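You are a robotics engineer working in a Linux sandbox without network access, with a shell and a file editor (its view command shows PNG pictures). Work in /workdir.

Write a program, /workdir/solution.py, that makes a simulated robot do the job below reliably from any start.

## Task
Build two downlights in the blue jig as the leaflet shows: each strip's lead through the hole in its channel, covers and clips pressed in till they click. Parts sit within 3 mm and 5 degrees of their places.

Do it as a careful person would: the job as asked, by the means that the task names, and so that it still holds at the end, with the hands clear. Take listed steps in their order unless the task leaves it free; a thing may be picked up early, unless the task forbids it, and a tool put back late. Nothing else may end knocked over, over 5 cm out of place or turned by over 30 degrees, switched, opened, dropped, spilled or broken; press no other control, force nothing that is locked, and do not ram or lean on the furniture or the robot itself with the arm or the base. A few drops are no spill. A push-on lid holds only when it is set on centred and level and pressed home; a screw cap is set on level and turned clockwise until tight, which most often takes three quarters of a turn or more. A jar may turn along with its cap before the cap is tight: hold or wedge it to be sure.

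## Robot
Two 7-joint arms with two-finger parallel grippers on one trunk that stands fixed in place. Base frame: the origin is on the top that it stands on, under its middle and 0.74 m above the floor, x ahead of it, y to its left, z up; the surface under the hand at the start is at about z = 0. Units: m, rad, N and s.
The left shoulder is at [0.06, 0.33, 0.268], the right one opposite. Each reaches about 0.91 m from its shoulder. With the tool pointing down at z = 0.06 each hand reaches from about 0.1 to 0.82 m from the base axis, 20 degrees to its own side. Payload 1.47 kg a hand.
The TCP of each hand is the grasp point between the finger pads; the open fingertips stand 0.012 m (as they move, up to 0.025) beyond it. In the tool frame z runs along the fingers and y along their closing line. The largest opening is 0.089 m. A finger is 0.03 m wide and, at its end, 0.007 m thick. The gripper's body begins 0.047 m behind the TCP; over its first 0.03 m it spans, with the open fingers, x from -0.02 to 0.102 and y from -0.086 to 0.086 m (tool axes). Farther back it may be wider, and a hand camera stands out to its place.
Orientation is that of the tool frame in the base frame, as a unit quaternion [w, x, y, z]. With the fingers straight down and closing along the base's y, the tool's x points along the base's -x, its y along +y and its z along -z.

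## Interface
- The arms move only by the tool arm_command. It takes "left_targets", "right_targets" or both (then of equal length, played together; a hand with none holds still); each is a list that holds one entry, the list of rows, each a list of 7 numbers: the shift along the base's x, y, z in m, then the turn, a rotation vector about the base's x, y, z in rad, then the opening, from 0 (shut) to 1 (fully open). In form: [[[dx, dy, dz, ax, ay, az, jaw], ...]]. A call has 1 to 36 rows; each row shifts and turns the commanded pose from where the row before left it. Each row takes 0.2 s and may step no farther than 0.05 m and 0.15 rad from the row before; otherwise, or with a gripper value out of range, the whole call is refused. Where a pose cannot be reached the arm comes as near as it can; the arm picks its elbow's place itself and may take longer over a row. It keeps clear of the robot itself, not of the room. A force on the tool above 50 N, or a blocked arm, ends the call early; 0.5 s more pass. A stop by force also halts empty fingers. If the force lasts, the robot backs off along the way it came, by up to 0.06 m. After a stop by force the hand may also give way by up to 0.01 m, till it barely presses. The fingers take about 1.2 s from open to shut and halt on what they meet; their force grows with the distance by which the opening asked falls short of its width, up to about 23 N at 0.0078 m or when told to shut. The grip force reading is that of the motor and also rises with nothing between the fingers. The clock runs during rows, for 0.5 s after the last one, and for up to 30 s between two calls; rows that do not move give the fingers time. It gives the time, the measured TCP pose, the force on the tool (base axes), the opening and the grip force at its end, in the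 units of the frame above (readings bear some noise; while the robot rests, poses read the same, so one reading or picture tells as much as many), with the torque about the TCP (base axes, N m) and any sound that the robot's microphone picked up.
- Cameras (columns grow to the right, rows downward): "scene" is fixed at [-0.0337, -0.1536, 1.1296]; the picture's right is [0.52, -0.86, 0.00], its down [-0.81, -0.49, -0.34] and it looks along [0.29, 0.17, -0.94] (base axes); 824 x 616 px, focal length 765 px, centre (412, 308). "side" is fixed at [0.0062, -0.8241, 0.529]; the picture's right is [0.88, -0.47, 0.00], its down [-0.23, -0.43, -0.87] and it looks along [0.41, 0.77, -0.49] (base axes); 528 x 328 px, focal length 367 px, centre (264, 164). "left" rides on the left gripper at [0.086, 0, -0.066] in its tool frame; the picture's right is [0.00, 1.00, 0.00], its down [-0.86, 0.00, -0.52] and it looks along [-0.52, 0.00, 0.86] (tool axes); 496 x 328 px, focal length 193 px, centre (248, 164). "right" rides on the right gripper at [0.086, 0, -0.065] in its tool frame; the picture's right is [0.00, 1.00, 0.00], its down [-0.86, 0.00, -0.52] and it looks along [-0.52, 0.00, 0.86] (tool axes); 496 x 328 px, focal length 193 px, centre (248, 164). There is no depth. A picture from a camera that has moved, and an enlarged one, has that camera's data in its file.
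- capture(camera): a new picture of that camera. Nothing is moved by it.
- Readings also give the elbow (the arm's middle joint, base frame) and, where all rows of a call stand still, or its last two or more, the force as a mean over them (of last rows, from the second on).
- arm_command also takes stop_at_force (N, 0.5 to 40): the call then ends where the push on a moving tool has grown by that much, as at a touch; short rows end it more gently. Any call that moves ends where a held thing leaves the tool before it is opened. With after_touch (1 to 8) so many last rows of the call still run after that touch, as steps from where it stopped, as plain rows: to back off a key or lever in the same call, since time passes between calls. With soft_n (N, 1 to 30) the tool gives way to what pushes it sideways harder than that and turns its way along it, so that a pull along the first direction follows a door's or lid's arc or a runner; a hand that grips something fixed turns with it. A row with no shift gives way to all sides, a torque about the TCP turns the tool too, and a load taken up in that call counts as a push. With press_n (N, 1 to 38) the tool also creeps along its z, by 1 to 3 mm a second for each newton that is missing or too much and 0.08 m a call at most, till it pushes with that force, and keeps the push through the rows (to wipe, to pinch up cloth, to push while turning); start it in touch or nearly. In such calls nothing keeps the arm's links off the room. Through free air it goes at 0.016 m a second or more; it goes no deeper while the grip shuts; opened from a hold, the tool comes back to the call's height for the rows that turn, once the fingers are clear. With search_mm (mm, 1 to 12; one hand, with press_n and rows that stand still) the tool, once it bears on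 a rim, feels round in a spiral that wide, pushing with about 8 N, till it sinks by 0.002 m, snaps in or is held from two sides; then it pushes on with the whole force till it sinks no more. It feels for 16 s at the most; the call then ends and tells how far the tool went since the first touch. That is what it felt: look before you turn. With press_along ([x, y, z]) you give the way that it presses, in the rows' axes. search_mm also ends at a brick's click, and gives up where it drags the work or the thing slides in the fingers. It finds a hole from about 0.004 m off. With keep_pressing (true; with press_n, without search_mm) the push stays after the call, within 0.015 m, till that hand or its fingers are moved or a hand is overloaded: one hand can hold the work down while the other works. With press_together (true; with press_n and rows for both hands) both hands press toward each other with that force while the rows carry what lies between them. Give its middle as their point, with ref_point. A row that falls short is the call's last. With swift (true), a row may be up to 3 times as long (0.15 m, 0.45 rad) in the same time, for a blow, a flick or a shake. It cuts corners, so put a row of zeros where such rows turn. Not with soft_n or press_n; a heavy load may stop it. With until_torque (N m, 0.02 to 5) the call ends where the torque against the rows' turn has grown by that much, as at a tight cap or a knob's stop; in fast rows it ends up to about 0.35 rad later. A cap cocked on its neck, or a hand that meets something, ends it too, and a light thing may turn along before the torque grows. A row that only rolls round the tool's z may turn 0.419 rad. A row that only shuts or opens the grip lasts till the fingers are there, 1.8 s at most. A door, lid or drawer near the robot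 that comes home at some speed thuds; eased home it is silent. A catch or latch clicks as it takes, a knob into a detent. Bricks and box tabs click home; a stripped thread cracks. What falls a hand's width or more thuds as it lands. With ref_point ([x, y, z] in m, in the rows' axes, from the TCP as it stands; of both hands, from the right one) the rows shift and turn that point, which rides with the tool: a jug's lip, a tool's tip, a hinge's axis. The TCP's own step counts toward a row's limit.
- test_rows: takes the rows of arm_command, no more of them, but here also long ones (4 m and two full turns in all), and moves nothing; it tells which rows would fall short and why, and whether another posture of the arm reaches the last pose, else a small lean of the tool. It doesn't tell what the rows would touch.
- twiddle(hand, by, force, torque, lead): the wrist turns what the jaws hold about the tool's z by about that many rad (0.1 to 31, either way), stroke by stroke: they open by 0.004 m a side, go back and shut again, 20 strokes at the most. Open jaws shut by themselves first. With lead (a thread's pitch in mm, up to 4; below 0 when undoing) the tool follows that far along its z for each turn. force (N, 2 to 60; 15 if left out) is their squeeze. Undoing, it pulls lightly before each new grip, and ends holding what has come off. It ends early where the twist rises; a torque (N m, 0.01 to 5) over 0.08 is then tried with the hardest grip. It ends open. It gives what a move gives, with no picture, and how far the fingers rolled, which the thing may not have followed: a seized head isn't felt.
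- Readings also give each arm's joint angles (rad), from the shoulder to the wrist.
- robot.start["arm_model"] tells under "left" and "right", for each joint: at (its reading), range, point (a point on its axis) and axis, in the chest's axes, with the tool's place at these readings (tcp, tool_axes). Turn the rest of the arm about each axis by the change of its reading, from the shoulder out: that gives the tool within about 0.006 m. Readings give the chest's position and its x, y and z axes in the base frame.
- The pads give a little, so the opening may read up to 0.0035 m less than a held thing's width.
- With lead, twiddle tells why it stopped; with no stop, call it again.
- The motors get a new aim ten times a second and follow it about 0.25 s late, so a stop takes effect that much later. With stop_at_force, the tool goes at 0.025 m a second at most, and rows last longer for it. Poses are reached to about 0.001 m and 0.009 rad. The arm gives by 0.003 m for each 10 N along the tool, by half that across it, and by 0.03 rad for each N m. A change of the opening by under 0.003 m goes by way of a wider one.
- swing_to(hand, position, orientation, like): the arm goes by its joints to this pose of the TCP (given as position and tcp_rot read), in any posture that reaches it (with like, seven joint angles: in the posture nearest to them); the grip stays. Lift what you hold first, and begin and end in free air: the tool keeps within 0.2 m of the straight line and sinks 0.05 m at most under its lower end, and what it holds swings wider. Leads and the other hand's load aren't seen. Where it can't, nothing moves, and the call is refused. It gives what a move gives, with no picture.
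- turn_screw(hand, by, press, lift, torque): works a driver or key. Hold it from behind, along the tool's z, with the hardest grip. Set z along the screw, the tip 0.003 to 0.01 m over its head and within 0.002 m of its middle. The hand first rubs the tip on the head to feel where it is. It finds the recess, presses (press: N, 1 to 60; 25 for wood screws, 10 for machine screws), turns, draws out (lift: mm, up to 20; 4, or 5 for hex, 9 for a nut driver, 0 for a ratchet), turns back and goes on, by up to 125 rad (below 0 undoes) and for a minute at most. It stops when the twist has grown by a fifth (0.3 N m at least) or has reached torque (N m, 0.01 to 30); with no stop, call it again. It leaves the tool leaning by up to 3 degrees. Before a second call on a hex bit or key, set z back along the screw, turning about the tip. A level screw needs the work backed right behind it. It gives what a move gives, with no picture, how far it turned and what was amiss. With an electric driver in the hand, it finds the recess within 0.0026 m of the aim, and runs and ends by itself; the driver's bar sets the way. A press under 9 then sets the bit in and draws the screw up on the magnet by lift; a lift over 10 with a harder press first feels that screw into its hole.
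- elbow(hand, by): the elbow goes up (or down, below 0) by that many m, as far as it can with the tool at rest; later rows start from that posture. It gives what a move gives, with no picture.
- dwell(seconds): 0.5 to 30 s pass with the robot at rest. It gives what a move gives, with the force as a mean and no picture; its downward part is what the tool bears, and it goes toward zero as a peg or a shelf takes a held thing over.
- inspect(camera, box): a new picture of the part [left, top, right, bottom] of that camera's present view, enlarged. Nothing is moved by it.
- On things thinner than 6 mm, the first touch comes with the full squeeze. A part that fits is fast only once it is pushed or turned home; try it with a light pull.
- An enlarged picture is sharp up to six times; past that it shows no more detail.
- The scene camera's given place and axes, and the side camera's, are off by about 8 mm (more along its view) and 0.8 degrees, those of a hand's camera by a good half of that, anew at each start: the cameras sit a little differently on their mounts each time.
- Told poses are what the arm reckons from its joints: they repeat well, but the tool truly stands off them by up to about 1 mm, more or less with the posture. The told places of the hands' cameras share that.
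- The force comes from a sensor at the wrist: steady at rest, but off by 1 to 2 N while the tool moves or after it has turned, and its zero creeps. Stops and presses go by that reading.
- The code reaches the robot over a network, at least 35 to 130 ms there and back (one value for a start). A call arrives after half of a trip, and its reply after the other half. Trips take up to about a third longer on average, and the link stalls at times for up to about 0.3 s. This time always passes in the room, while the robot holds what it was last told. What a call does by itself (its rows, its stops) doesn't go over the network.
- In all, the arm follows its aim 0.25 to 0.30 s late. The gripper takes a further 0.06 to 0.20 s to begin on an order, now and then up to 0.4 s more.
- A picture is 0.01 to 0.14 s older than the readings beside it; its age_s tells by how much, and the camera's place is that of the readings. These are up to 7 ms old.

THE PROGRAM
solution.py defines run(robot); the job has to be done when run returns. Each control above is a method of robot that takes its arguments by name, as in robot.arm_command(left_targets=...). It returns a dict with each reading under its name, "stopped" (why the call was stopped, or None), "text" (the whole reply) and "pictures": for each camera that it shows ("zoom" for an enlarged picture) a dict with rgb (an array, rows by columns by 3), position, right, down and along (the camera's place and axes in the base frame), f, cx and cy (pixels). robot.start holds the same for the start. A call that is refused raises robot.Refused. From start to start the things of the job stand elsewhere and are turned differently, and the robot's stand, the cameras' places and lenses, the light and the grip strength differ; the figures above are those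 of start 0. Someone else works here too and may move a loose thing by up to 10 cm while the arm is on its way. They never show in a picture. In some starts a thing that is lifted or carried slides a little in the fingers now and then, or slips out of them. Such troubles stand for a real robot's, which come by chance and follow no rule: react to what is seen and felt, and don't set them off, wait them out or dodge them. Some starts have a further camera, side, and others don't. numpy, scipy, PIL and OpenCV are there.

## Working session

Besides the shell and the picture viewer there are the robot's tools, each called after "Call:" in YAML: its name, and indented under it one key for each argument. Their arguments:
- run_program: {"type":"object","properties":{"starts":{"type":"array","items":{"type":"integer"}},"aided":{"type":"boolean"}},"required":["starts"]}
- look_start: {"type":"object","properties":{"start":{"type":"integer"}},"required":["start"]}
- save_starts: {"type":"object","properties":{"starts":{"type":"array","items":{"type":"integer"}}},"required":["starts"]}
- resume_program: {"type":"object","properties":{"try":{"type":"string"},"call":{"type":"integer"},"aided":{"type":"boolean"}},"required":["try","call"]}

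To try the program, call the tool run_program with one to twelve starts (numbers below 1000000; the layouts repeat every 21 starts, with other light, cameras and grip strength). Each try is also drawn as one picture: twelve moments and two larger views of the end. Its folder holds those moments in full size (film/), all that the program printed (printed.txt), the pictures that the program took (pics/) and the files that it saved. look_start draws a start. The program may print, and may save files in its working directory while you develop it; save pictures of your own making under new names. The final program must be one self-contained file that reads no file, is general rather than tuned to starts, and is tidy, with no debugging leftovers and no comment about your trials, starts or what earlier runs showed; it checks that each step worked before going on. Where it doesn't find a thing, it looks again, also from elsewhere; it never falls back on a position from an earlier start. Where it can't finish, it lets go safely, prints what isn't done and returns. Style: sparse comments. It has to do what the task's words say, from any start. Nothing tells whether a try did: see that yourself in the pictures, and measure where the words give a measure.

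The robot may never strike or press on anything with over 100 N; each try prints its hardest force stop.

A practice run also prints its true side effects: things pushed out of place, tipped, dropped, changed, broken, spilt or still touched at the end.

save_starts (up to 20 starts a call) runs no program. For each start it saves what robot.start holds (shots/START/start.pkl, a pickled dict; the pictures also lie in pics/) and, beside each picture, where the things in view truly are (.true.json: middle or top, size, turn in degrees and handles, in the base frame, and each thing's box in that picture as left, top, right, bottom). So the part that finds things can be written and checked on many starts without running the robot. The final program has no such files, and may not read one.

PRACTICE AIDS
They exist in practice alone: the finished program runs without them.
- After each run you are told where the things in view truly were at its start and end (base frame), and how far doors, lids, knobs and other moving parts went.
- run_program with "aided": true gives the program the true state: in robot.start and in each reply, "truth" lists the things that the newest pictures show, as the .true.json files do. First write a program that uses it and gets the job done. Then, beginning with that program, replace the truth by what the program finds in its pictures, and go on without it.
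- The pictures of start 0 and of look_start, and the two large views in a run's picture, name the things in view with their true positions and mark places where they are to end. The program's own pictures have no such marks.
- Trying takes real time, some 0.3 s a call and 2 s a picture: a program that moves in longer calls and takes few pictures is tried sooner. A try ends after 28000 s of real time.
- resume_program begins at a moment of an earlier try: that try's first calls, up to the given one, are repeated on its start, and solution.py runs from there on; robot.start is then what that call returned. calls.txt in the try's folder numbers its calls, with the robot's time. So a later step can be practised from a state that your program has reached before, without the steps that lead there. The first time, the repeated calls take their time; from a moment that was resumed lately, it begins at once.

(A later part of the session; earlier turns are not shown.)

```bash
cd /workdir && cat src/e_arm.py && cat dev/fake.py && cat fk.sh dev/x_drop.py
```

```text
# ---------------------------------------------------------------- moving an arm

class Setback(Exception):
    """A step failed; a new look and a new attempt may mend it."""


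class Space:
    """The room that one arm has, with its hand and load, among solids and the other arm's links."""

    def __init__(self, chain, hand, solid, balls):
        self.chain, self.hand, self.solid, self.balls = chain, hand, solid, balls
        self.margin = 0.022
        self.apart_from_foot = np.linalg.norm(solid.centre[:, :2] - chain.shoulder[:2], axis=1) > 0.01

    def slack(self, q, travelling=True):
        """By how much a posture is clearer than it must be, in several respects."""
        T, centres, radii = self.chain.body(q)
        hand = self.hand.at(T)
        links, own = self.solid.distances(centres) - radii, hand.distances(centres[:11]) - radii[:11]
        between = np.linalg.norm(centres[9:, None] - centres[:3], axis=2) - radii[9:, None] - radii[:3]
        across = np.linalg.norm(centres[:, None] - self.balls[0], axis=2) - radii[:, None] - self.balls[1]
        gaps = [links[self.apart_from_foot, 3:].min() - 0.02, links[:, 7:].min() - 0.008, own.min() - 0.005,
                between.min(), across.min() - 0.02, (hand.distances(self.balls[0]) - self.balls[1]).min() - 0.015]
        if travelling:
            gaps += [hand.gap(self.solid, 0.04) - self.margin, hand.lowest() - 0.075]
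        return np.array(gaps)

    def follows(self, q, start, end):
        """The posture after a straight move of the tool, or None if the links cannot follow it."""
        for share in np.linspace(0, 1, 2 + int(norm((end - start)[:3, 3]) / 0.05))[1:]:
            before, q = q, self.chain.solve(pose(start[:3, 3] + share * (end - start)[:3, 3], end[:3, :3]), q)
            if q is None or np.abs(q - before).max() > 0.6 or self.slack(q, False).min() < 0:
                return None
        return q

    def posture(self, hover, goal=None):
        """A clear posture at hover from which the tool can go straight to goal."""
        for q in self.chain.postures(hover):
            for start, end in [(hover, hover)] + ([] if goal is None else [(hover, goal), (goal, hover)]):
                q = None if q is None else self.follows(q, start, end)
            if q is not None:
                return q
        return None

    def swings(self, a, b):
        """Whether the joints can go straight from one posture to another; a tight end must be left steadily."""
        slack_a, slack_b = self.slack(a) - 0.003, self.slack(b) - 0.003
        length = np.abs(b - a) @ [0.45, 0.45, 0.3, 0.35, 0.2, 0.25, 0.1]
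        shares = np.linspace(0, 1, 3 + int(length / 0.025))[1:-1]
        for share in np.concatenate([shares[i::4] for i in (2, 0, 1, 3)]):
            need = np.minimum(slack_a + 0.05 * share * length, slack_b + 0.05 * (1 - share) * length)
            if (self.slack(a + share * (b - a)) < np.minimum(need, 0)).any():
                return False
        return True

    def detours(self, a, b, random):
        for height, aside, q in itertools.product((0.05, 0.13), (0 * EX, EX, EY, -EY, -EX), (a, b)):
            yield self.chain.solve(pose(height * EZ + 0.07 * aside) @ self.chain.forward(q)[0], q)
        for i in range(90):
            q = a + random.random() * (b - a)
            upright = np.array([q[0] + q[2], -0.2, 0, 1.9, 0, 1.4, q[6]])
            q = q + random.random() * (upright - q) + random.normal(0, 0.05 + 0.006 * i, 7)
            yield np.clip(q, self.chain.low, self.chain.high)

    def route(self, a, b, random, direct=True):
        """Postures that lead from a to b by straight swings."""
        if direct and self.swings(a, b):
            return [b]
        trees = [[a]], [[b]]
        for q in self.detours(a, b, random):
            if q is None or self.slack(q).min() < 0:
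                continue
            joined = []
            for tree in trees:
                nearest = sorted(tree, key=lambda path: 2 * len(path) + np.abs(path[-1] - q).sum())[:4]
                path = next((path + [q] for path in nearest if self.swings(path[-1], q)), None)
                if path:
                    tree.append(path)
                    joined.append(path)
            if len(joined) == 2:
                return joined[0][1:] + joined[1][-2::-1]
        return None


class Arm:
    """One arm with its gripper and camera; load is the held thing, in the tool's frame."""

    def __init__(self, cell, name):
        start = cell.robot.start
        self.cell, self.robot, self.name = cell, cell.robot, name
        self.chain = Chain(start, name)
        self.side = np.sign(self.chain.shoulder[1])
        self.correction = pose()
        self.lens = Picture(start["pictures"][name], self.correction, Boxes.of())
        self.mount = inv(self.pose) @ self.lens.told
        self.jaw, self.load, self.width = self.opening, None, 0.0
        self.rest, self.hover, self.strain = self.q, None, np.zeros(3)

    @property
    def pose(self):
        return pose(self.cell.state[self.name + "_position"], from_quaternion(self.cell.state[self.name + "_tcp_rot"]))

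    @property
    def q(self):
        return np.array(self.cell.state[self.name + "_joint angles"])

    @property
    def opening(self):
        return max(self.cell.state[self.name + "_gripper_width"], 0)

    @property
    def other(self):
        return next(arm for arm in self.cell.arms if arm is not self)

    def hand(self):
        return Boxes.join([hand_boxes(self.opening)] + ([self.load.boxes] if self.load else []))

    def space(self, hand, other_q=None, solid=None):
        T, *balls = self.other.chain.body(self.other.rest if other_q is None else other_q)
        return Space(self.chain, hand, Boxes.join([solid or self.cell.solid(), self.other.hand().at(T)]), balls)

    def call(self, control, **arguments):
        """Makes a call, listens for clicks and notices a lost load; returns why the call was stopped, if it was."""
        cell = self.cell
        cell.state = control(**arguments)
        stopped = cell.state["stopped"] or ""
        cell.clicked |= any(sound in str(cell.state.get("heard")) for sound in ("snap", "click"))
        if self.load and ("held thing" in stopped or self.opening < max(self.width - 0.005, 0.4 * self.width)):
            cell.to_check.append(self.pose[:3, 3])
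            lost, self.load = self.load, None
            raise Setback(f"the {lost.shape.name} slipped out of its grip")
        return stopped

    def rows(self, rows, **options):
        rows = [[*map(float, row), min(self.jaw / FULL_OPENING, 1.0)] for row in rows]
        return self.call(self.robot.arm_command, **{self.name + "_targets": [rows]}, **options)

    def grip(self, opening):
        if opening != self.jaw:
            self.jaw = float(opening)
            self.rows(np.zeros((1, 6)))

    def glide(self, goal, step=0.02, still=2, **options):
        """A straight move; the rows at its end let the arm come to rest."""
        start, self.strain = pose(self.strain) @ self.pose, np.zeros(3)
        way = np.concatenate([goal[:3, 3] - start[:3, 3], rotvec(goal[:3, :3] @ start[:3, :3].T)])
        count = min(1 + int(max(norm(way[:3]) / step, norm(way[3:]) / 0.1)), 36 - still)
        stopped = self.rows([way / count] * count + [np.zeros(6)] * still, **options)
        if not stopped and apart(goal, self.pose)[0] > 0.002:
            self.strain = (goal - self.pose)[:3, 3]
        return stopped

    def swing(self, q, goal=None):
        """Goes to a posture along a clear route; goal is the exact pose that the posture stands for."""
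        self.hover, self.strain = None, np.zeros(3)
        space = self.space(self.hand(), self.other.q)
        for direct, space.margin in ((True, 0.022), (False, 0.015), (False, 0.008)):
            route = space.route(self.q, q, self.cell.random, direct)
            if route is None:
                continue
            try:
                for posture in [stage for a, b in zip([self.q] + route, route) for stage in self.chain.stages(a, b)]:
                    T = goal if posture is q and goal is not None else self.chain.forward(posture)[0]
                    stopped = self.call(self.robot.swing_to, hand=self.name, position=T[:3, 3].tolist(),
                                        orientation=to_quaternion(T[:3, :3]), like=posture.tolist())
                    if stopped:
                        raise Setback(stopped)
                self.call(self.robot.dwell, seconds=0.5)
                self.hover = self.pose
                return
            except self.robot.Refused:
                continue
        raise Setback(f"the {self.name} arm found no way")

    def park(self):
        if np.abs(self.q - self.rest).max() > 0.15:
            self.swing(self.rest)

    def shot(self, box):
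        return self.robot.inspect(camera=self.name, box=[float(v) for v in box])["pictures"]["zoom"]

    def picture(self, shot):
        """The camera's place is reckoned from the tool's, so that the two always agree."""
        shot = dict(shot, position=apply(self.pose, self.mount[:3, 3]))
        return Picture(shot, self.correction, Boxes.join(hand_boxes(a.opening).at(a.pose) for a in self.cell.arms))

    def close_up(self, points, border=0.008):
        """A picture enlarged round some points."""
        self.lens.told = self.pose @ self.mount
        size = self.lens.size
        uv = np.clip(self.lens.project((points[:, None] + block(*[-border, border] * 3)).reshape(-1, 3)), 0, size)
        half = size / 2 * np.clip((np.ptp(uv, axis=0) / size).max(), 1 / 5, 1)
        middle = np.clip((uv.min(0) + uv.max(0)) / 2, half, size - half)
        return self.picture(self.shot([*(middle - half), *(middle + half)]))

    def panorama(self):
        """The whole view at twice the resolution, joined from its four quarters, with close-ups of red patches."""
        w, h = self.lens.size / 2
        tiles = [[self.shot([u, v, u + w, v + h]) for u in (0, w)] for v in (0, h)]
        rgb = np.vstack([np.hstack([tile["rgb"] for tile in row]) for row in tiles])
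        picture = self.picture(dict(tiles[0][0], rgb=rgb))
        for place, _ in red_patches(picture):
            if (len(picture.details) < 4 and self.cell.inside(place) and norm(place - picture.eye) < 0.48
                    and not any(detail.frames(detail.project(place), 70) for detail in picture.details)):
                picture.details.append(self.close_up(place[None]))
        return picture
# kinematic stand-in for planner checks
exec(open('/workdir/dev/lib.py').read())
class Fake:
    class Refused(Exception): pass
    def __init__(s,i):
        s.start=START(i); s.s=dict(s.start,text='',stopped=None); s.ch={h:Chain(s.start,h) for h in HANDS}; s.swings=0
    def set(s,h,q):
        T=s.ch[h].forward(q)[0]; s.s=dict(s.s,**{h+'_position':T[:3,3],h+'_tcp_rot':to_quaternion(T[:3,:3]),h+'_joint angles':q}); return s.s
    def swing_to(s,hand,position,orientation,like): s.swings+=1; return s.set(hand,np.array(like))
    def dwell(s,seconds): return s.s
    def arm_command(s,**k):
        h='left' if 'left_targets' in k else 'right'; R=np.array(k[h+'_targets'][0]); q=np.array(s.s[h+'_joint angles']); T=s.ch[h].forward(q)[0]; d=R.sum(0)
        q2=s.ch[h].solve(pose(T[:3,3]+d[:3],rot(d[3:6])@T[:3,:3]),q)
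        if q2 is None: print('   ROW FAIL',q); q2=q
        s.s[h+'_gripper_width']=R[-1,6]*FULL_OPENING or s.w[h]
        return s.set(h,q2)
class FF:
    def __init__(s,T): s.T=T; s.support=s.belief=1; s.count=99
def fit_pose(shape,guess,*a,**k): return FF(guess)
settle=fit_pose
Cell.look_round=Cell.look_everywhere=lambda *a:OUT.append('LOOK')
Arm.close_up=lambda *a,**k:None
_take=take
def take(thing,visit):
    visit.arm.robot.w[visit.arm.name]=visit.grasp.width
    OUT.append(f"{thing.shape.name[:2]}{visit.arm.name[0].upper()}{visit.cost:.1f}"+('' if visit.grasp.firm else f'w{visit.grasp.width*1000:.0f}')); _take(thing,visit)
_lower=lower
def lower(visit,shape):
    _lower(visit,shape); b=visit.target.base
    visit.arm.cell.clicked=bool(b and shape in SNAPPING)
    if not b or b.shape is RACK: OUT[-1]+='>aside'
    if not b:
        T=visit.target.T; up=max((T[:3,:3]@u for u in shape.rests[:2 if shape is CLIP else 1]),key=lambda u:u[2]); T=pose(T[:3,3],aligning(up,EZ)@T[:3,:3]); visit.target.seat=raised(T,-shape.boxes.at(T).lowest())
    return True
_lay=lay_down
def lay_down(arm):
    OUT.append('LAYDOWN'); load=arm.load; g=arm.grip
    def grip(o): arm.cell.things.append(Thing(load.shape,arm.pose@load.T)); g(o)
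    arm.grip=grip; _lay(arm); del arm.grip; arm.cell.to_check=[]
    if OUT.count('LAYDOWN')>2: raise KeyboardInterrupt
Logged=Fake
def DEBUG(*a):
    if a[0]=='checkpoint': _dump(a[1],f'/tmp/fail{s}.pkl')
    if a[0]=='SETBACK': OUT.append(str(a[1])); raise KeyboardInterrupt
W=pickle.load(open('/workdir/dev/worlds.pkl','rb')); SH={s.name:s for s in (JIG,RACK,HOLDER,LEAFLET,*PARTS)}
def world(s):
    r=Fake(s%21 if s%21<20 else 0); r.w={}; c=Cell(r); c.low,c.high,th=W[s]
    c.things+=[Thing(SH.get(n) or Shape(n,Boxes(h*[0,0,1],np.eye(3)[None],h)),T) for n,T,h in th if n!='stand']; c.jig=c.things[1]; c.choose_rests(); Cell.explore=lambda c:None
    return c
def built(s):
    c=world(s); f=Fitter(c)
    for shape in PARTS:
        bases=[c.jig] if shape is HOUSING else [t for t in c.fitted if t.shape is HOUSING]
        f.open_seats[shape]=seats=[Target(b,pose(np.array(SEATS[shape])*[k,k,1]*MM)) for b in bases for k in SIDES]
        if shape is not CLIP:
            for t in c.loose(shape): t.T=seats.pop().T; c.fitted.append(t)
    return f
if __name__=='__main__':
  for s in list(map(int,sys.argv[1:])) or W:
    OUT=[]; c=world(s); t0=time.time()
    try: Fitter(c).build()
    except KeyboardInterrupt: pass
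    print(s%21,round(time.time()-t0),'s',c.robot.swings,' '.join(OUT),flush=True)
#!/bin/bash
# fk.sh "starts for cpu 1" "starts for cpu 2"
cd /workdir
(timeout 575 python3 dev/fake.py $1 > /tmp/f1.txt 2>&1 &  timeout 575 python3 dev/fake.py $2 > /tmp/f2.txt 2>&1; wait); cat /tmp/f1.txt /tmp/f2.txt | sed -E ':a; s/ (re|co)[LR][0-9.]+ / /g; ta' | cut -c1-420 | tail -40
def EXPERIMENT(fitter):
    pass
def _drops(robot):
    fitter = Fitter(Cell(robot)); cell = _CELL[0] = fitter.cell
    rng = np.random.default_rng(int(abs(robot.start["left_position"][0]) * 1e6))
    cell.explore(); DEBUG("explored", cell)
    shapes = [STRIP, REFLECTOR, COVER] * 4
    if rng.random() < 0.3: shapes = [HOUSING, HOUSING] + shapes[:9]
    else: fitter.fit_all(HOUSING)
    k = 0
    for i, shape in enumerate(shapes):
        try:
            fitter.free_hands()
            picks = [(v.cost, j, t, v) for j, t in enumerate(cell.loose(shape)) for v in [Planner(cell, t).pick(firm=True)] if v]
            if not picks: continue
            _, _, thing, visit = min(picks)
            pick_up(thing, visit); arm = visit.arm
            for _ in range(300):
                if i % 2 == 0 or shape is HOUSING: p = cell.jig.position + rng.uniform(-1, 1, 3) * [0.09, 0.14, 0]
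                else: p = rng.choice([t.position for t in cell.things[2:] if t.shape in PARTS or t.shape in (RACK, HOLDER)]) + rng.uniform(-1, 1, 3) * [0.08, 0.08, 0]
                roll = rng.choice([0, 0, 45, 70, 88, 100]) * rng.choice([-1, 1]) * (shape is not HOUSING)
                T = flat(p[0], p[1], 0, rng.uniform(0, 6.28)) @ turn(EX, roll * DEG) @ inv(arm.load.T)
                T = raised(T, 0.135 - arm.hand().at(T).lowest())
                space = arm.space(arm.hand(), arm.other.q)
                q = space.posture(T) if arm.hand().at(T).gap(space.solid, 0.04) > 0.035 and cell.inside(p - 0.12) else None
                if q is not None: break
            arm.swing(q, T)
            p = (arm.pose @ arm.load.T)[:3, 3]
            let_go(arm, 0.08)
        except Setback as e:
            log("setback", e)
            if not cell.to_check: continue
            p = cell.to_check[-1]
        start = rng.random() * math.pi; pictures, truth = [], []
        for a in start + np.arange(3) * 120 * DEG:
            pictures += cell.overview(*p[:2], 0.3, (0.09 * math.cos(a), 0.09 * math.sin(a)))
        arm = max(cell.arms, key=lambda arm: np.abs(arm.q - arm.rest).max())
        truth = robot.inspect(camera=arm.name, box=[124, 82, 372, 246]).get("truth")
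        k += 1
        _dump(dict(things=cell.things, low=cell.low, high=cell.high, pictures=pictures, point=p, shape=shape, truth=truth), f"d/drop{k}.pkl")
_run = _drops
```

```bash
cd /workdir && cat dev/prelude.py dev/t_stray.py dev/t_find.py | cut -c1-220; grep -n "^def \|^class \|^[A-Z_]* = " src/b_shapes.py src/c_vision.py | cut -c1-170
```

```text
# ================= dev only
import os, pickle, time, traceback, io
np.set_printoptions(precision=1, suppress=True, linewidth=200, legacy="1.25")
_LOG = None
_N = [0, 0, 0.0, 0]
MAX_SETBACKS = 10
_SH = {s.name: s for s in (JIG, RACK, HOLDER, LEAFLET, *PARTS)}
def log(*a):
    print(f"[{_N[0]} {_N[2]:.0f}s]", *a, file=_LOG, flush=True)
def qs(q):
    return "q=" + ",".join(f"{v:.2f}" for v in q)
def ps(T):
    return f"{T[:3,3]/MM} yaw {yaw_of(T)/DEG:.1f} tilt {tilt_of(T)/DEG:.1f}"
def ds(A, B):
    return f"d={(A-B)[:3,3]/MM} r={rotvec(A[:3,:3]@B[:3,:3].T)/DEG}"
class _P(pickle.Pickler):
    def persistent_id(s, o):
        if isinstance(o, Logged): return "robot"
        if isinstance(o, Shape) and o.name in _SH: return o.name
        if isinstance(o, type) and globals().get(o.__name__) is o: return "class " + o.__name__
def _dump(o, f):
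    with open(f, "wb") as h: _P(h).dump(o)
def _load(f, robot=None):
    u = pickle.Unpickler(open(f, "rb"))
    u.persistent_load = lambda k: robot if k == "robot" else globals()[k[6:]] if k.startswith("class ") else _SH[k]
    return u.load()
_CELL = [None]
def DEBUG(tag, *a):
    if tag in ("take", "load", "base", "placed", "seen"):
        thing, fit, picture = a[:3]
        _N[1] += 1
        extra = ""
        if tag == "load":
            R = a[3][:3, :3]
            extra = f"tool d={(fit.T-thing.T)[:3,3]@R/MM} r={rotvec(fit.T[:3,:3]@thing.T[:3,:3].T)@R/DEG}"
        log(f"{tag} #{_N[1]} {thing.shape.name} bel {fit.belief:.2f} sup {fit.support:.2f} n {fit.count}", extra or ds(fit.T, thing.T), "" if extra else ps(fit.T))
        _dump(dict(tag=tag, shape=thing.shape, guess=thing.T, T=fit.T, picture=picture, rest=a[3:], things=[t for t in _CELL[0].things if t is not thing]), f"d/{_N[1]}.pkl")
    elif tag == "plan":
        t, v = a
        log("PLAN", t.shape.name, ps(t.T), v.arm.name, f"cost {v.cost:.1f} width {v.grasp.width/MM:.0f} open {v.opening/MM:.0f} tooltilt {180-tilt_of(v.goal)/DEG:.0f} at {v.grasp.tool[:3,3]/MM}")
    elif tag == "explored":
        c = a[0]
        log("bench", c.low / MM, c.high / MM, [x.correction[:3, 3] / MM for x in c.arms], "missing", [s.name for s in c.missing()])
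        for t in c.things: log("   ", t.shape.name, ps(t.T))
    elif tag == "checkpoint":
        _CELL[0] = a[0].cell
        _dump((a[0], a[0].cell.robot.start), f"d/ck{_N[0]}.pkl")
    elif tag == "update":
        _N[1] += 1
        log(f"update #{_N[1]}", len(a[1]), "pictures")
        _dump(dict(things=a[0].things, low=a[0].low, high=a[0].high, pictures=a[1], stale=a[2]), f"d/{_N[1]}.pkl")
    elif tag == "strays":
        for score, t in a[0][:1]: log(f"stray {t.shape.name} score {score:.2f} bel {t.belief:.2f}", ps(t.T))
    elif tag in _SH:
        pass
    else:
        log(tag, *a)
        if tag == "SETBACK":
            _N[3] += 1
            if _N[3] >= MAX_SETBACKS: raise RuntimeError("enough setbacks")
class Logged:
    def __init__(s, r): s.r, s.start, s.Refused = r, r.start, r.Refused
    def __getattr__(s, name):
        def f(**k):
            try: r = getattr(s.r, name)(**k)
            except s.Refused as e:
                log("  REFUSED", name, str(e)[:100], "to", qs(k.get("like", []))); _N[0] += REFUSED_COUNTS; raise
            _N[0] += 1
            _N[2] = r.get("time_s", _N[2])
            h = k.get("hand") or ("left" if "left_targets" in k else "right" if "right_targets" in k else None)
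            heard = [l for l in r["text"].split("\n") if name != "inspect" and not l.startswith(("left", "right", "time_s", "chest", "stopped"))]
            if h:
                o = {a: b for a, b in k.items() if a not in ("hand", "left_targets", "right_targets", "like", "orientation", "position")}
                R = np.zeros((1, 7))
                if name == "arm_command":
                    R = np.array(k[h + "_targets"][0]); o["rows"] = f"{len(R)} {R.sum(0)[:3]/MM} jaw {R[-1,6]*88.9:.1f}"
                log("  .", name[:5], h[0], o or "", np.array(r[h + "_position"]) / MM, "F", np.array(r[h + "_wrist_force"]), f"w {r[h+'_gripper_width']/MM:.1f}", ("STOP " + r["stopped"][11:18] + r["stopped"].split(":")[-
            if heard: log("HEARD", heard, r.get("heard"))
            return r
        return f
REFUSED_COUNTS = 0
_run = run
def run(robot):
    global _LOG, Cell, Fitter
    _LOG = open("log.txt", "w"); os.makedirs("d", exist_ok=True)
    robot = Logged(robot); t0 = time.time()
    try:
        if RESUME:
            now = robot.start
            fitter, robot.start = _load(RESUME, robot)
            _N[0] = int(RESUME.split("ck")[-1][:-4])
            fresh = Fitter(Cell(robot))
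            for old, new in [(fitter, fresh), (fitter.cell, fresh.cell), *zip(fitter.cell.arms, fresh.cell.arms)]:
                for k, v in vars(new).items(): vars(old).setdefault(k, v)
            _CELL[0] = fitter.cell
            Cell.explore = lambda s: None
            if EXPERIMENT: return EXPERIMENT(fitter)
            _C, _F = Cell, Fitter
            def Cell(r):
                global Cell
                Cell = _C; return fitter.cell
            def Fitter(c):
                global Fitter
                Fitter = _F; return fitter
        _run(robot)
    except Exception:
        log(traceback.format_exc()); print(traceback.format_exc()[-90:])
    finally:
        log("END real", round(time.time() - t0), "cpu", round(time.process_time()))
EXPERIMENT = None
"""t_stray.py 43 48:1,2 013_start34:29 : runs Cell.update on drop records or logged updates"""
exec(open('/workdir/dev/lib.py').read())
NAMES={'downlight housing':HOUSING,'wired led strip':STRIP,'channel reflector':REFLECTOR}
def kind(t): return NAMES.get(t['name'], COVER if 'cover' in t['name'] else None)
def right(x,t): return kind(t) is x.shape and norm(centre(x)-t['centre'])<.005 and abs(tilt_of(x.T)/DEG-t['tilt'])<12
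def DEBUG(tag,*a):
    if tag=='strays':
        out=[]; FOUND.append([(s,x,any(right(x,t) for t in TR)) for s,x in a[0]])
        for s,x in sorted(a[0],key=lambda e:-e[0]):
            if len(out)<2 and not any(y.shape is x.shape and y.matches(x.T) for _,y in out): out.append((s,x))
        L.append(' '.join(f"{x.shape.name[0]}{s*100:.0f}"+(f"({x.belief*100:.0f},t{tilt_of(x.T)/DEG:.0f})" if not i else "")+('*' if any(right(x,t) for t in TR) else '') for i,(s,x) in enumerate(out)))
        if out: TOP.append(out[0])
find_clips=lambda *a:[]
ims=[]
for run in sys.argv[1:]:
    run,_,ks=run.partition(':'); carried=[]
    for k in (map(int,ks.split(',')) if ks else range(1,13)):
        try: d=LD(run,k) if 'start' in run else LD('015_start'+run,f'drop{k}')
        except FileNotFoundError: continue
        P=d['pictures']; TR=d.get('truth') or []; L=[]; TOP=[]; FOUND=[]; t0=time.time()
        c=Cell.__new__(Cell); c.things,c.low,c.high=list(d['things']),d['low'],d['high']
        if TR:
            for x in carried:
                if any(right(x,t) for t in TR) and not any(y.shape is x.shape and y.matches(x.T) for y in c.things):
                    bad=[y for y in c.things if y.shape is x.shape and not any(right(y,t) for t in TR)]
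                    bad=sorted(bad,key=lambda y:norm(y.position-x.position))[:1]
                    if bad and norm(bad[0].position-x.position)<.07: c.things.remove(bad[0])
                    if lacks(c.things,x.shape): c.things.append(x)
        c.fitted=[t for t in c.things if t.shape is HOUSING and t.position[2]>.025]
        stale=d['stale'] if 'stale' in d else [t for t in c.loose() if t.shape is not CLIP and norm((t.position-d['point'])[:2])<.16 and sum(p.shows(t.boxes.corners()).mean() for p in P)>1.5] if 'point' in d else []
        c.update(P,stale)
        new=[x for x in c.things if x.shape in ANYHOW and any(right(x,t) for t in TR)]
        carried=new+[x for x in carried if not any(y.shape is x.shape and y.matches(x.T) for y in new)]
        _dump(dict(things=c.things,low=c.low,high=c.high,strays=[x for s,x in TOP if x in c.things and (not TR or any(right(x,t) for t in TR))],found=FOUND),f'/workdir/dev/strays/{run[-2:]}_{k}.pkl')
        miss=[(kind(t).name[0],t['tilt'],n) for t in TR if kind(t) and not any(right(x,t) for x in c.things) for n in [int(sum(p.shows(np.array(t['centre']))[0] for p in P))] if n>1]
        print(run,k,f'{time.time()-t0:.0f}s',' | '.join(L),'MISSED '+str(miss) if miss else '',flush=True)
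        for s,x in TOP:
            for p in best_views(x.shape,x.T,P,2):
                im=draw(warp(p,centre(x),.17,270),[Thing(ANYHOW[x.shape],x.T)]); cv2.putText(im,f"{run[-2:]}:{k} {x.shape.name} {s:.2f}",(3,14),0,.5,(0,255,255),1); ims.append(im)
if 0<len(ims)<=48: sheet(ims,'v/s.png',6)
exec(open('/workdir/dev/lib.py').read())
LOGD=[]
def DEBUG(n,p,f,g): LOGD.append((n,p,f,g))
W={}; IM=[]
for s in list(map(int,sys.argv[1:])) or S5:
    ps,J=stitched(s); t0=time.time(); LOGD.clear()
    c=np.array([x for p in ps for x in mat_corners(p)]); lo,hi=c.min(0),c.max(0)
    F=[Thing(JIG,J),Thing(Shape("stand",Boxes.join([STAND]+[ARM_FOOT.at(pose((.06,y,0))) for y in (-.33,.33)])),pose())]+find_furniture(ps,lo,hi); t1=time.time()
    P=find_parts(ps,F,lambda p:(p[:2]>lo).all() and (p[:2]<hi).all()); P+=find_clips(ps,F+P,lambda p:(p[:2]>lo).all() and (p[:2]<hi).all()); IM+=[crop(best_views(CLIP,t.T,ps)[0],t.position+block(-1,1,-1,1,-.1,.1)*.024,[t
    acc=[f.belief for n,p,f,g in LOGD if any(f.T is x.T for x in P)]; rej=[(round(f.belief,2),n) for n,p,f,g in LOGD if not any(x.shape.name==n and norm(x.position-f.T[:3,3])<.01 for x in P)]
    print(s,"".join(t.shape.name[:2] for t in F),[sum(t.shape is k for t in P) for k in PARTS],round(t1-t0,1),round(t2-t1,1),len(LOGD),'min acc',np.sort(acc)[:3].round(2),'max rej',sorted(rej)[-2:])
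    W[s]=(lo,hi,[(t.shape.name,t.T,t.shape.boxes.half) for t in F+P])
    for t in alltruth(s):
        n=t['name'].split()[-1]; c=[x for x in P if x.shape.name==n]
        if not c: continue
        x=min(c,key=lambda x:norm(centre(x)-t['centre'])); e=(centre(x)-t['centre'])*1000; dt=tilt_of(x.T)/DEG-t['tilt']
        if norm(e)>3 or abs(dt)>6:
            print('  OFF',n,t['centre'],t['tilt'],e.round(1),round(dt,1),[(round(f.belief,2),round(tilt_of(f.T)/DEG)) for m,p,f,g in LOGD if m==n and norm(p-t['centre'])<.04])
if len(W)==12: pickle.dump(W,open('dev/worlds.pkl','wb'))
mont('v/a.png',IM,8)
src/b_shapes.py:5:class Boxes:
src/b_shapes.py:82:def ring(x0, x1, y0, y1, z):
src/b_shapes.py:86:def block(x0, x1, y0, y1, z0, z1, radius=0):
src/b_shapes.py:94:def disc(x, y, z, radius):
src/b_shapes.py:98:BRIGHT = np.array([1, 1, 1]) / 3
src/b_shapes.py:99:YELLOW = np.array([0.5, 0.5, -1])
src/b_shapes.py:100:WARM = np.array([1, -0.35, -0.35])
src/b_shapes.py:101:RED = np.array([1, -0.7, -0.3])
src/b_shapes.py:102:GREEN = np.array([-0.6, 1, -0.2])
src/b_shapes.py:103:ANY = np.zeros(3)
src/b_shapes.py:104:SIDES = (-1, 1)
src/b_shapes.py:107:class Shape:
src/b_shapes.py:120:def jig_shape():
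src/b_shapes.py:134:def leaflet_shape():
src/b_shapes.py:140:LEAFLET_SLOPE = 55 * DEG
src/b_shapes.py:141:JIG = jig_shape()
src/b_shapes.py:142:LEAFLET = leaflet_shape()
src/b_shapes.py:143:HOLDER = Shape("clip holder", Boxes.of((-23.2, 23.2, -90, 90, 0, 18)), [(block(-23.2, 23.2, -90, 90, 0, 18), RED)])
src/b_shapes.py:144:RACK = Shape(
src/b_shapes.py:148:HOUSING = Shape(
src/b_shapes.py:157:LEAD_AND_LEDS = [
src/b_shapes.py:161:STRIP = Shape(
src/b_shapes.py:167:REFLECTOR = Shape(
src/b_shapes.py:174:COVER = Shape(
src/b_shapes.py:178:CLIP = Shape(
src/b_shapes.py:184:PARTS = {HOUSING: 2, STRIP: 4, REFLECTOR: 4, COVER: 4, CLIP: 4}
src/b_shapes.py:187:ANYHOW = {shape: Shape(shape.name, shape.boxes, outlines, main, shape.rests) for shape, main, outlines in (
src/b_shapes.py:197:class Thing:
src/b_shapes.py:220:FULL_OPENING = 0.0889
src/b_shapes.py:223:def fingertip(opening):
src/b_shapes.py:229:def finger_boxes(opening, inner=None):
src/b_shapes.py:238:def palm_boxes(opening):
src/b_shapes.py:248:def hand_boxes(opening, inner=None):
src/b_shapes.py:252:STAND = Boxes.join([
src/b_shapes.py:255:ARM_FOOT = Boxes.join(
src/b_shapes.py:260:class Chain:
src/c_vision.py:5:class Picture:
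src/c_vision.py:56:def camera_pose(shot):
src/c_vision.py:61:def sample(image, uv):
src/c_vision.py:66:def outline_points(shape, T, picture, screen):
src/c_vision.py:92:def nearest_edges(image, uv, normals, colours, reach):
src/c_vision.py:113:class Fit:
src/c_vision.py:125:def spread(shift, angle):
src/c_vision.py:130:LOOSE = spread(20, 20)
src/c_vision.py:131:STANDING = spread((20, 20, 0.02), (0.02, 0.02, 20))
src/c_vision.py:134:def fit_pose(shape, guess, pictures, doubt=LOOSE, reach=0.005, others=Boxes.of(), slack=0.0, axes=np.eye(3)):
src/c_vision.py:177:def doubled(x, y):
src/c_vision.py:181:def normals_of(lines):
src/c_vision.py:186:class NewEdges:
src/c_vision.py:220:class Plan:
src/c_vision.py:247:def tidy_mask(mask, close=0, drop=0):
src/c_vision.py:255:def blobs(mask):
```

```bash
cd /workdir && sed -n 100,260p src/b_shapes.py && sed -n 60,176p src/c_vision.py
```

```text
WARM = np.array([1, -0.35, -0.35])
RED = np.array([1, -0.7, -0.3])
GREEN = np.array([-0.6, 1, -0.2])
ANY = np.zeros(3)
SIDES = (-1, 1)


class Shape:
    """Solids for clearance; convex outlines as (corners, the colour that is stronger inside, the sides that
    they show from), of which the first few are the main ones; and the directions that are up when it rests."""

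    def __init__(self, name, boxes, outlines=(), main=1, rests=(EZ,)):
        self.name, self.boxes, self.main, self.rests = name, boxes, main, rests
        self.outlines = [(np.array(corners) * MM, colour, np.reshape(sides, (-1, 3)))
                         for corners, colour, *sides in outlines]
        self.corners = boxes.corners()
        self.radius = float(np.linalg.norm(self.corners, axis=1).max())
        self.core = boxes.grown(-0.7 * MM)


def jig_shape():
    spans, outlines = [(-84.5, 84.5, -130.5, 130.5, 0, 10)], []
    profile = ((0, 30), (7.3, 30), (7.3, 41.3), (3.5, 41.3), (0, 36.1))
    for nest, i in itertools.product((-65, 65), SIDES):
        spans.append((i * 35, i * 67, nest - 46, nest + 46, 10, 30))
        spans.append((i * 72.5, i * 81, nest * 1.81, nest * 1.94, 10, 12))
        for j in SIDES:
            spans.append((i * 60.5, i * 67.8, nest + j * 18, nest + j * 38, 30, 41.3))
            spans.append((i * 38, i * 60, nest + j * 39.5, nest + j * 46.8, 30, 41.3))
            outlines.append([(i * (60.6 + u), nest + j * y, z) for u, z in profile for y in (18.1, 37.9)])
            outlines.append([(i * x, nest + j * (39.6 + u), z) for u, z in profile for x in (38, 59.8)])
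    return Shape("jig", Boxes.of(*spans), [(corners, YELLOW) for corners in outlines])


def leaflet_shape():
    slope = turn(EY, -LEAFLET_SLOPE)
    boxes = Boxes.join([Boxes.of((0, 312, -217, 217, -12, 2)).at(slope), Boxes.of((90, 270, -217, 217, 0, 120))])
    return Shape("leaflet", boxes)


LEAFLET_SLOPE = 55 * DEG
JIG = jig_shape()
LEAFLET = leaflet_shape()
HOLDER = Shape("clip holder", Boxes.of((-23.2, 23.2, -90, 90, 0, 18)), [(block(-23.2, 23.2, -90, 90, 0, 18), RED)])
RACK = Shape(
    "rack",
    Boxes.of((-62, 62, -99, 99, 0, 8), *[(s * 44, s * 61.4, -94, 94, 8, 56) for s in SIDES]),
    [(block(-62, 62, -99, 99, 0, 8), -GREEN)] + [(block(s * 58.4, s * 61.4, -94, 94, 8, 55.8), -GREEN) for s in SIDES])
HOUSING = Shape(
    "housing",
    Boxes.of((-62, 62, -18, 18, 0, 24), (-61, 61, -10, 10, 24, 48),
             *[span for s in SIDES for span in (
                 (s * 6, s * 62, -41, 41, 0, 24), (-62, 62, s * 34, s * 41, 0, 24),
                 (-70.5, 70.5, s * 42, s * 52, 44, 48), (s * 61, s * 70.5, -52, 52, 44, 48),
                 (-65, 65, s * 42, s * 45, 20, 44), (s * 61, s * 65, -45, 45, 20, 44),
                 (s * 76.5, s * 87.5, -10.5, 10.5, 8, 20), (s * 60, s * 77, -8, 8, 8, 12))]),
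    [(ring(-70.5, 70.5, -52, 52, 48), BRIGHT, EZ)] + [(ring(-61, 61, s * 10, s * 42, 48), -BRIGHT, EZ) for s in SIDES])
LEAD_AND_LEDS = [
    (block(-3.5, 3.5, -2.5, 2.5, -39.4, -28), -BRIGHT),
    (np.vstack([disc(0, 0, -26, 1.6)[::2], disc(0, 0, -3, 1.6)[::2]]), -BRIGHT),
    *[(ring(x - 2, x + 2, -2, 2, 0.6), YELLOW, EZ + EY / 4, EZ - EY / 4) for x in 18.7 * (np.arange(6) - 2.5)]]
STRIP = Shape(
    "strip",
    Boxes.of((-56, 56, -7.5, 7.5, -1.6, 0), (-1.6, 1.6, -1.6, 1.6, -28, -1.6), (-3.5, 3.5, -2.5, 2.5, -39.6, -28)),
    [(block(-56, 56, -7.5, 7.5, -1.6, 0), BRIGHT, EZ + EY / 4, EZ - EY / 4),
     *[(block(-56, 56, s * 7.4, s * 7.5, -1.6, 0), BRIGHT, s * EY / 3 - EZ, s * EY) for s in SIDES], *LEAD_AND_LEDS],
    main=3, rests=(EZ, unit((0, 1, 0.14)), unit((0, -1, 0.14)), -EZ))
REFLECTOR = Shape(
    "reflector",
    Boxes.of((-56, 56, -8, 8, -21.5, -19),
             *[span for s in SIDES for span in (
                 (-60.5, 60.5, s * 13.5, s * 15.5, -12, 0), (s * 58.5, s * 60.5, -15.5, 15.5, -12, 0),
                 (-58, 58, s * 8, s * 12, -17, -12))]),
    [(ring(-60.5, 60.5, -15.5, 15.5, 0), BRIGHT, EZ), (ring(-58.5, 58.5, -13.5, 13.5, 0), -BRIGHT, EZ)])
COVER = Shape(
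    "cover",
    Boxes.of((-63.5, 63.5, -18.5, 18.5, -8, 0), (-57.5, 57.5, -12.5, 12.5, -14, -8)),
    [(block(-63.5, 63.5, -18.5, 18.5, -8, 0, 2), WARM)])
CLIP = Shape(
    "clip",
    Boxes.of((-2.5, 2.5, -10, 10, 4.5, 17.5), (-4.5, 4.5, -10, 10, -6.4, 3), (-1.2, 1.2, -5.7, 5.7, -17.4, -6.4)),
    [(block(-2.5, 2.5, -10, 10, 4.6, 17.5, 2), RED), (block(-1.2, 1.2, -5.7, 5.7, -17.3, -6.4), ANY),
     (block(-4.5, 4.5, -10, 10, -6.4, -5.3), ANY)],
    rests=(EX, -EX, EY, -EY))
PARTS = {HOUSING: 2, STRIP: 4, REFLECTOR: 4, COVER: 4, CLIP: 4}

# The long parts as they look from any side and on any ground.
ANYHOW = {shape: Shape(shape.name, shape.boxes, outlines, main, shape.rests) for shape, main, outlines in (
    (HOUSING, 3, [(ring(-70.5, 70.5, -52, 52, 48), ANY, EZ), *[(ring(-61, 61, s * 10, s * 42, 48), ANY, EZ) for s in SIDES]]),
    (STRIP, 3, [(block(-56, 56, -7.5, 7.5, -1.6, 0), ANY), *LEAD_AND_LEDS]),
    (REFLECTOR, 4, [
        (np.vstack([block(-60.5, 60.5, -15.5, 15.5, -12, 0), ring(-56, 56, -8, 8, -21.5)]), ANY),
        *[(block(-60.5, 60.5, s * 15.4, s * 15.5, -12, 0), ANY, s * EY + EZ / 2, s * EY - EZ / 2) for s in SIDES],
        (ring(-58.5, 58.5, -13.5, 13.5, 0), -BRIGHT, EZ + 2 * EY, EZ - 2 * EY), (ring(-54, 54, -6, 6, -21.5), ANY)]),
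    (COVER, 2, [(block(-63.5, 63.5, -18.5, 18.5, -8, 0, 2), ANY), (block(-57.5, 57.5, -12.5, 12.5, -14, -8), ANY)]))}


class Thing:
    def __init__(self, shape, T, belief=1.0):
        self.shape, self.T, self.belief = shape, T, belief

    @property
    def position(self):
        return self.T[:3, 3]

    @property
    def boxes(self):
        return self.shape.boxes.at(self.T)

    def matches(self, T):
        return apart(self.T, T)[0] < 0.008 and min(apart(self.T @ twin, T)[1] for twin in TWINS) < 25 * DEG

    def holds(self, point, margin=0.01):
        """Whether this is a part and the point lies within its bounds, or nearly."""
        local, corners = apply(inv(self.T), point), self.shape.corners
        return self.shape in PARTS and (np.abs(local - np.clip(local, corners.min(0), corners.max(0))) < margin).all()


# ---------------------------------------------------------------- the robot's build

FULL_OPENING = 0.0889


def fingertip(opening):
    """How far the fingertips stand beyond the TCP; the fingers swing on 55 mm links."""
    return math.sqrt(0.055 ** 2 - (opening / 2 - 0.009) ** 2) - 0.0299


@functools.lru_cache(64)
def finger_boxes(opening, inner=None):
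    """The fingers; with inner, all that they sweep between the two openings."""
    y, tip = opening / 2 / MM, fingertip(opening) / MM
    y0 = y if inner is None else inner / 2 / MM
    return Boxes.of(*[span for s in SIDES for span in (
        (-16, 16, s * y0, s * (y + 6.7), tip - 42, tip), (-8.5, 8.5, s * y0, s * (y + 13.7), tip - 42, tip - 7.5))])


@functools.lru_cache(64)
def palm_boxes(opening):
    y, tip = opening / 2 / MM, fingertip(opening) / MM
    return Boxes.of(
        (-20, 20, -48, 48, -77, -47), (-38, 38, -52, 52, -150, -77),
        (72, 122, -19, 19, -112, -57), (30, 108, -10, 10, -175, -95),
        *[span for s in SIDES for span in (
            (-15, 15, s * (y + 1), s * (y + 22), tip - 54, tip - 40),
            (-15, 15, s * 10, s * max(y + 40, 55), tip - 105, tip - 52))])


def hand_boxes(opening, inner=None):
    return Boxes.join([finger_boxes(opening, inner), palm_boxes(opening)])


STAND = Boxes.join([
    Boxes.of((-48, 48, -48, 48, 0, 100), (-110, 85, -30, 30, 95, 135)),
    Boxes.of((-22, 22, -22, 22, 0, 900)).at(pose((0.005, 0, 0.13), rot(EY * -17 * DEG)))])
ARM_FOOT = Boxes.join(
    Boxes.of((-63, 63, -26, 26, 0, 12), (-46, 46, -19, 19, 12, 150), (-58, 58, -24, 24, 150, 220)).at(turn(EZ, a * DEG))
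    for a in (0, 45, 90, 135))


class Chain:

def sample(image, uv):
    uv = np.asarray(uv, np.float32)
    return cv2.remap(image, uv[..., 0], uv[..., 1], cv2.INTER_LINEAR, borderMode=cv2.BORDER_REPLICATE)


def outline_points(shape, T, picture, screen):
    """Visible points along a shape's outlines; their outward normals in the picture, outline and vote."""
    ends, owner = [], []
    for index, (corners, _, sides) in enumerate(shape.outlines):
        world = apply(T, corners)
        if (sides @ (unit(picture.eye - world[0]) @ T[:3, :3]) < 0.03).any():
            continue
        hull = cv2.convexHull(picture.project(world).astype(np.float32), returnPoints=False).ravel().tolist()
        ends.append(world[[hull, hull[1:] + hull[:1]]])
        owner += [index] * len(hull)
    if not ends:
        return np.empty((0, 3)), np.empty((0, 2)), np.empty(0, int), np.empty(0)
    a, b = np.concatenate(ends, 1)
    run = picture.project(b) - picture.project(a)
    length = np.linalg.norm(run, axis=1) + 1e-9
    count = np.minimum(length / 6 + 0.65, 40).astype(int)
    edge = np.repeat(np.arange(len(a)), count)
    share = (np.arange(len(edge)) - (np.cumsum(count) - count)[edge] + 0.5) / count[edge]
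    points = a[edge] + share[:, None] * (b - a)[edge]
    keep = picture.frames(picture.project(points), 3)
    keep[keep] = ~Boxes.join([screen, shape.core.at(T)]).hide(picture.eye, points[keep])
    edge = edge[keep]
    votes = np.maximum(count[edge], 5) ** -0.5
    return points[keep], (run[:, ::-1] * [1, -1] / length[:, None])[edge], np.array(owner)[edge], votes


def nearest_edges(image, uv, normals, colours, reach):
    """Offset along each normal to the best edge within reach pixels, and that edge's contrast."""
    step = 0.5 if reach < 6 else 1.0
    lag = int(1 / step)
    count = int(reach / step) + 1 + lag
    offsets = np.arange(-count, count + 1) * step
    line = uv[:, None] + offsets[:, None] * normals[:, None]
    aside = 1.2 * normals[:, None, ::-1] * [1, -1]
    profile = (sample(image, line + aside) + sample(image, line - aside)) / 2
    drop = profile[:, :-2 * lag] - profile[:, 2 * lag:]
    contrast = (drop @ colours[:, :, None])[..., 0]
    any_colour = ~colours.any(1)
    contrast[any_colour] = np.abs(drop[any_colour] @ BRIGHT) + 2 * np.abs(drop[any_colour] @ RED)
    offsets = offsets[lag + 1:-lag - 1]
    before, here, after = contrast[:, :-2], contrast[:, 1:-1], contrast[:, 2:]
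    peaks = np.maximum(here, 0) * ((here >= before) & (here > after))
    best = np.arange(len(uv)), np.argmax(peaks * np.exp(-0.7 * (offsets / reach) ** 2), 1)
    shift = 0.5 * (before - after)[best] / np.minimum((before - 2 * here + after)[best], -1e-3)
    return offsets[best[1]] + step * np.clip(shift, -1, 1), peaks[best]


class Fit:
    """A fitted pose; support is the share of the visible outline that lies on an edge."""

    def __init__(self, T, firmness, points):
        def share(chosen, least):
            return sum(hit * vote for hit, vote, _ in chosen) / sum((vote for _, vote, _ in chosen), 1e-9) * min(
                len(chosen) / least, 1)

        self.T, self.firmness, self.count, self.support = T, firmness, len(points), share(points, 25)
        self.belief = min(self.support + 0.2, (self.support + 2 * share([p for p in points if p[2]], 10)) / 3)


def spread(shift, angle):
    """Standard deviations of a pose along and about three axes, from millimetres and degrees."""
    return np.concatenate([np.ones(3) * shift * MM, np.ones(3) * angle * DEG])


LOOSE = spread(20, 20)
STANDING = spread((20, 20, 0.02), (0.02, 0.02, 20))


def fit_pose(shape, guess, pictures, doubt=LOOSE, reach=0.005, others=Boxes.of(), slack=0.0, axes=np.eye(3)):
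    """Moves a guessed pose till the shape's outlines lie on the pictures' edges."""
    colours = np.array([colour for _, colour, _ in shape.outlines], np.float32)
    views = []
    corners = apply(guess, shape.corners)
    for picture in pictures:
        if picture.frames(picture.project(corners)).any():
            scale = picture.f / max(picture.local(guess[:3, 3])[2], 0.03)
            screen = Boxes.join([picture.screen, others]).before(picture.eye, guess[:3, 3], shape.radius + reach)
            views.append((picture.around(corners, 12 + 2.5 * reach * scale), screen, scale))
    T, glare = guess.copy(), 0.2
    stiffness = np.append(1 / doubt, 1 / 0.15) ** 2
    judged = []
    for shrink in (1, 0.7, 0.45, 0.25, 0.12, 0, 0):
        off = np.array([T[:3, 3] - guess[:3, 3], rotvec(T[:3, :3] @ guess[:3, :3].T)]) @ axes
        H, g = np.diag(stiffness), -stiffness * np.append(off, glare - 0.2)
        judged = []
        for picture, screen, scale in views:
            points, normals, owner, votes = outline_points(shape, T, picture, screen)
            if not len(points):
                continue
            pixels = max(reach * shrink * scale, 2.5 + slack * scale)
            miss, contrast = nearest_edges(picture.rgb, picture.project(points), normals, colours[owner], pixels)
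            c = picture.local(points)
            across = np.column_stack([normals, -(normals * c[:, :2]).sum(1) / c[:, 2]]) * (picture.f / c[:, 2:])
            across = across @ picture.T[:3, :3].T @ axes
            J = np.column_stack([across, cross((points - T[:3, 3]) @ axes, across), colours[owner].sum(1)])
            miss = miss - glare * J[:, 6]
            trust = np.clip((contrast - 2) / 10, 0, 1)
            step = np.zeros(7)
            for _ in range(3):
                weight = trust / (1 + ((miss - J @ step) / (0.3 * pixels)) ** 2) ** 2
                own = (J.T * weight) @ J
                step = np.linalg.solve(own + np.diag(stiffness + 0.05 * np.diag(own)), (J.T * weight) @ miss)
            H += own
            g += (J.T * weight) @ miss
            hits = (contrast > 5) & (np.abs(miss) < 1 + slack * scale)
            judged += zip(hits.tolist(), votes.tolist(), (owner < shape.main).tolist())
        step = np.linalg.solve(H, g)
        T, glare = pose(T[:3, 3] + axes @ step[:3], rot(axes @ step[3:6]) @ T[:3, :3]), glare + step[6]
    return Fit(T, H[:6, :6], judged)
```

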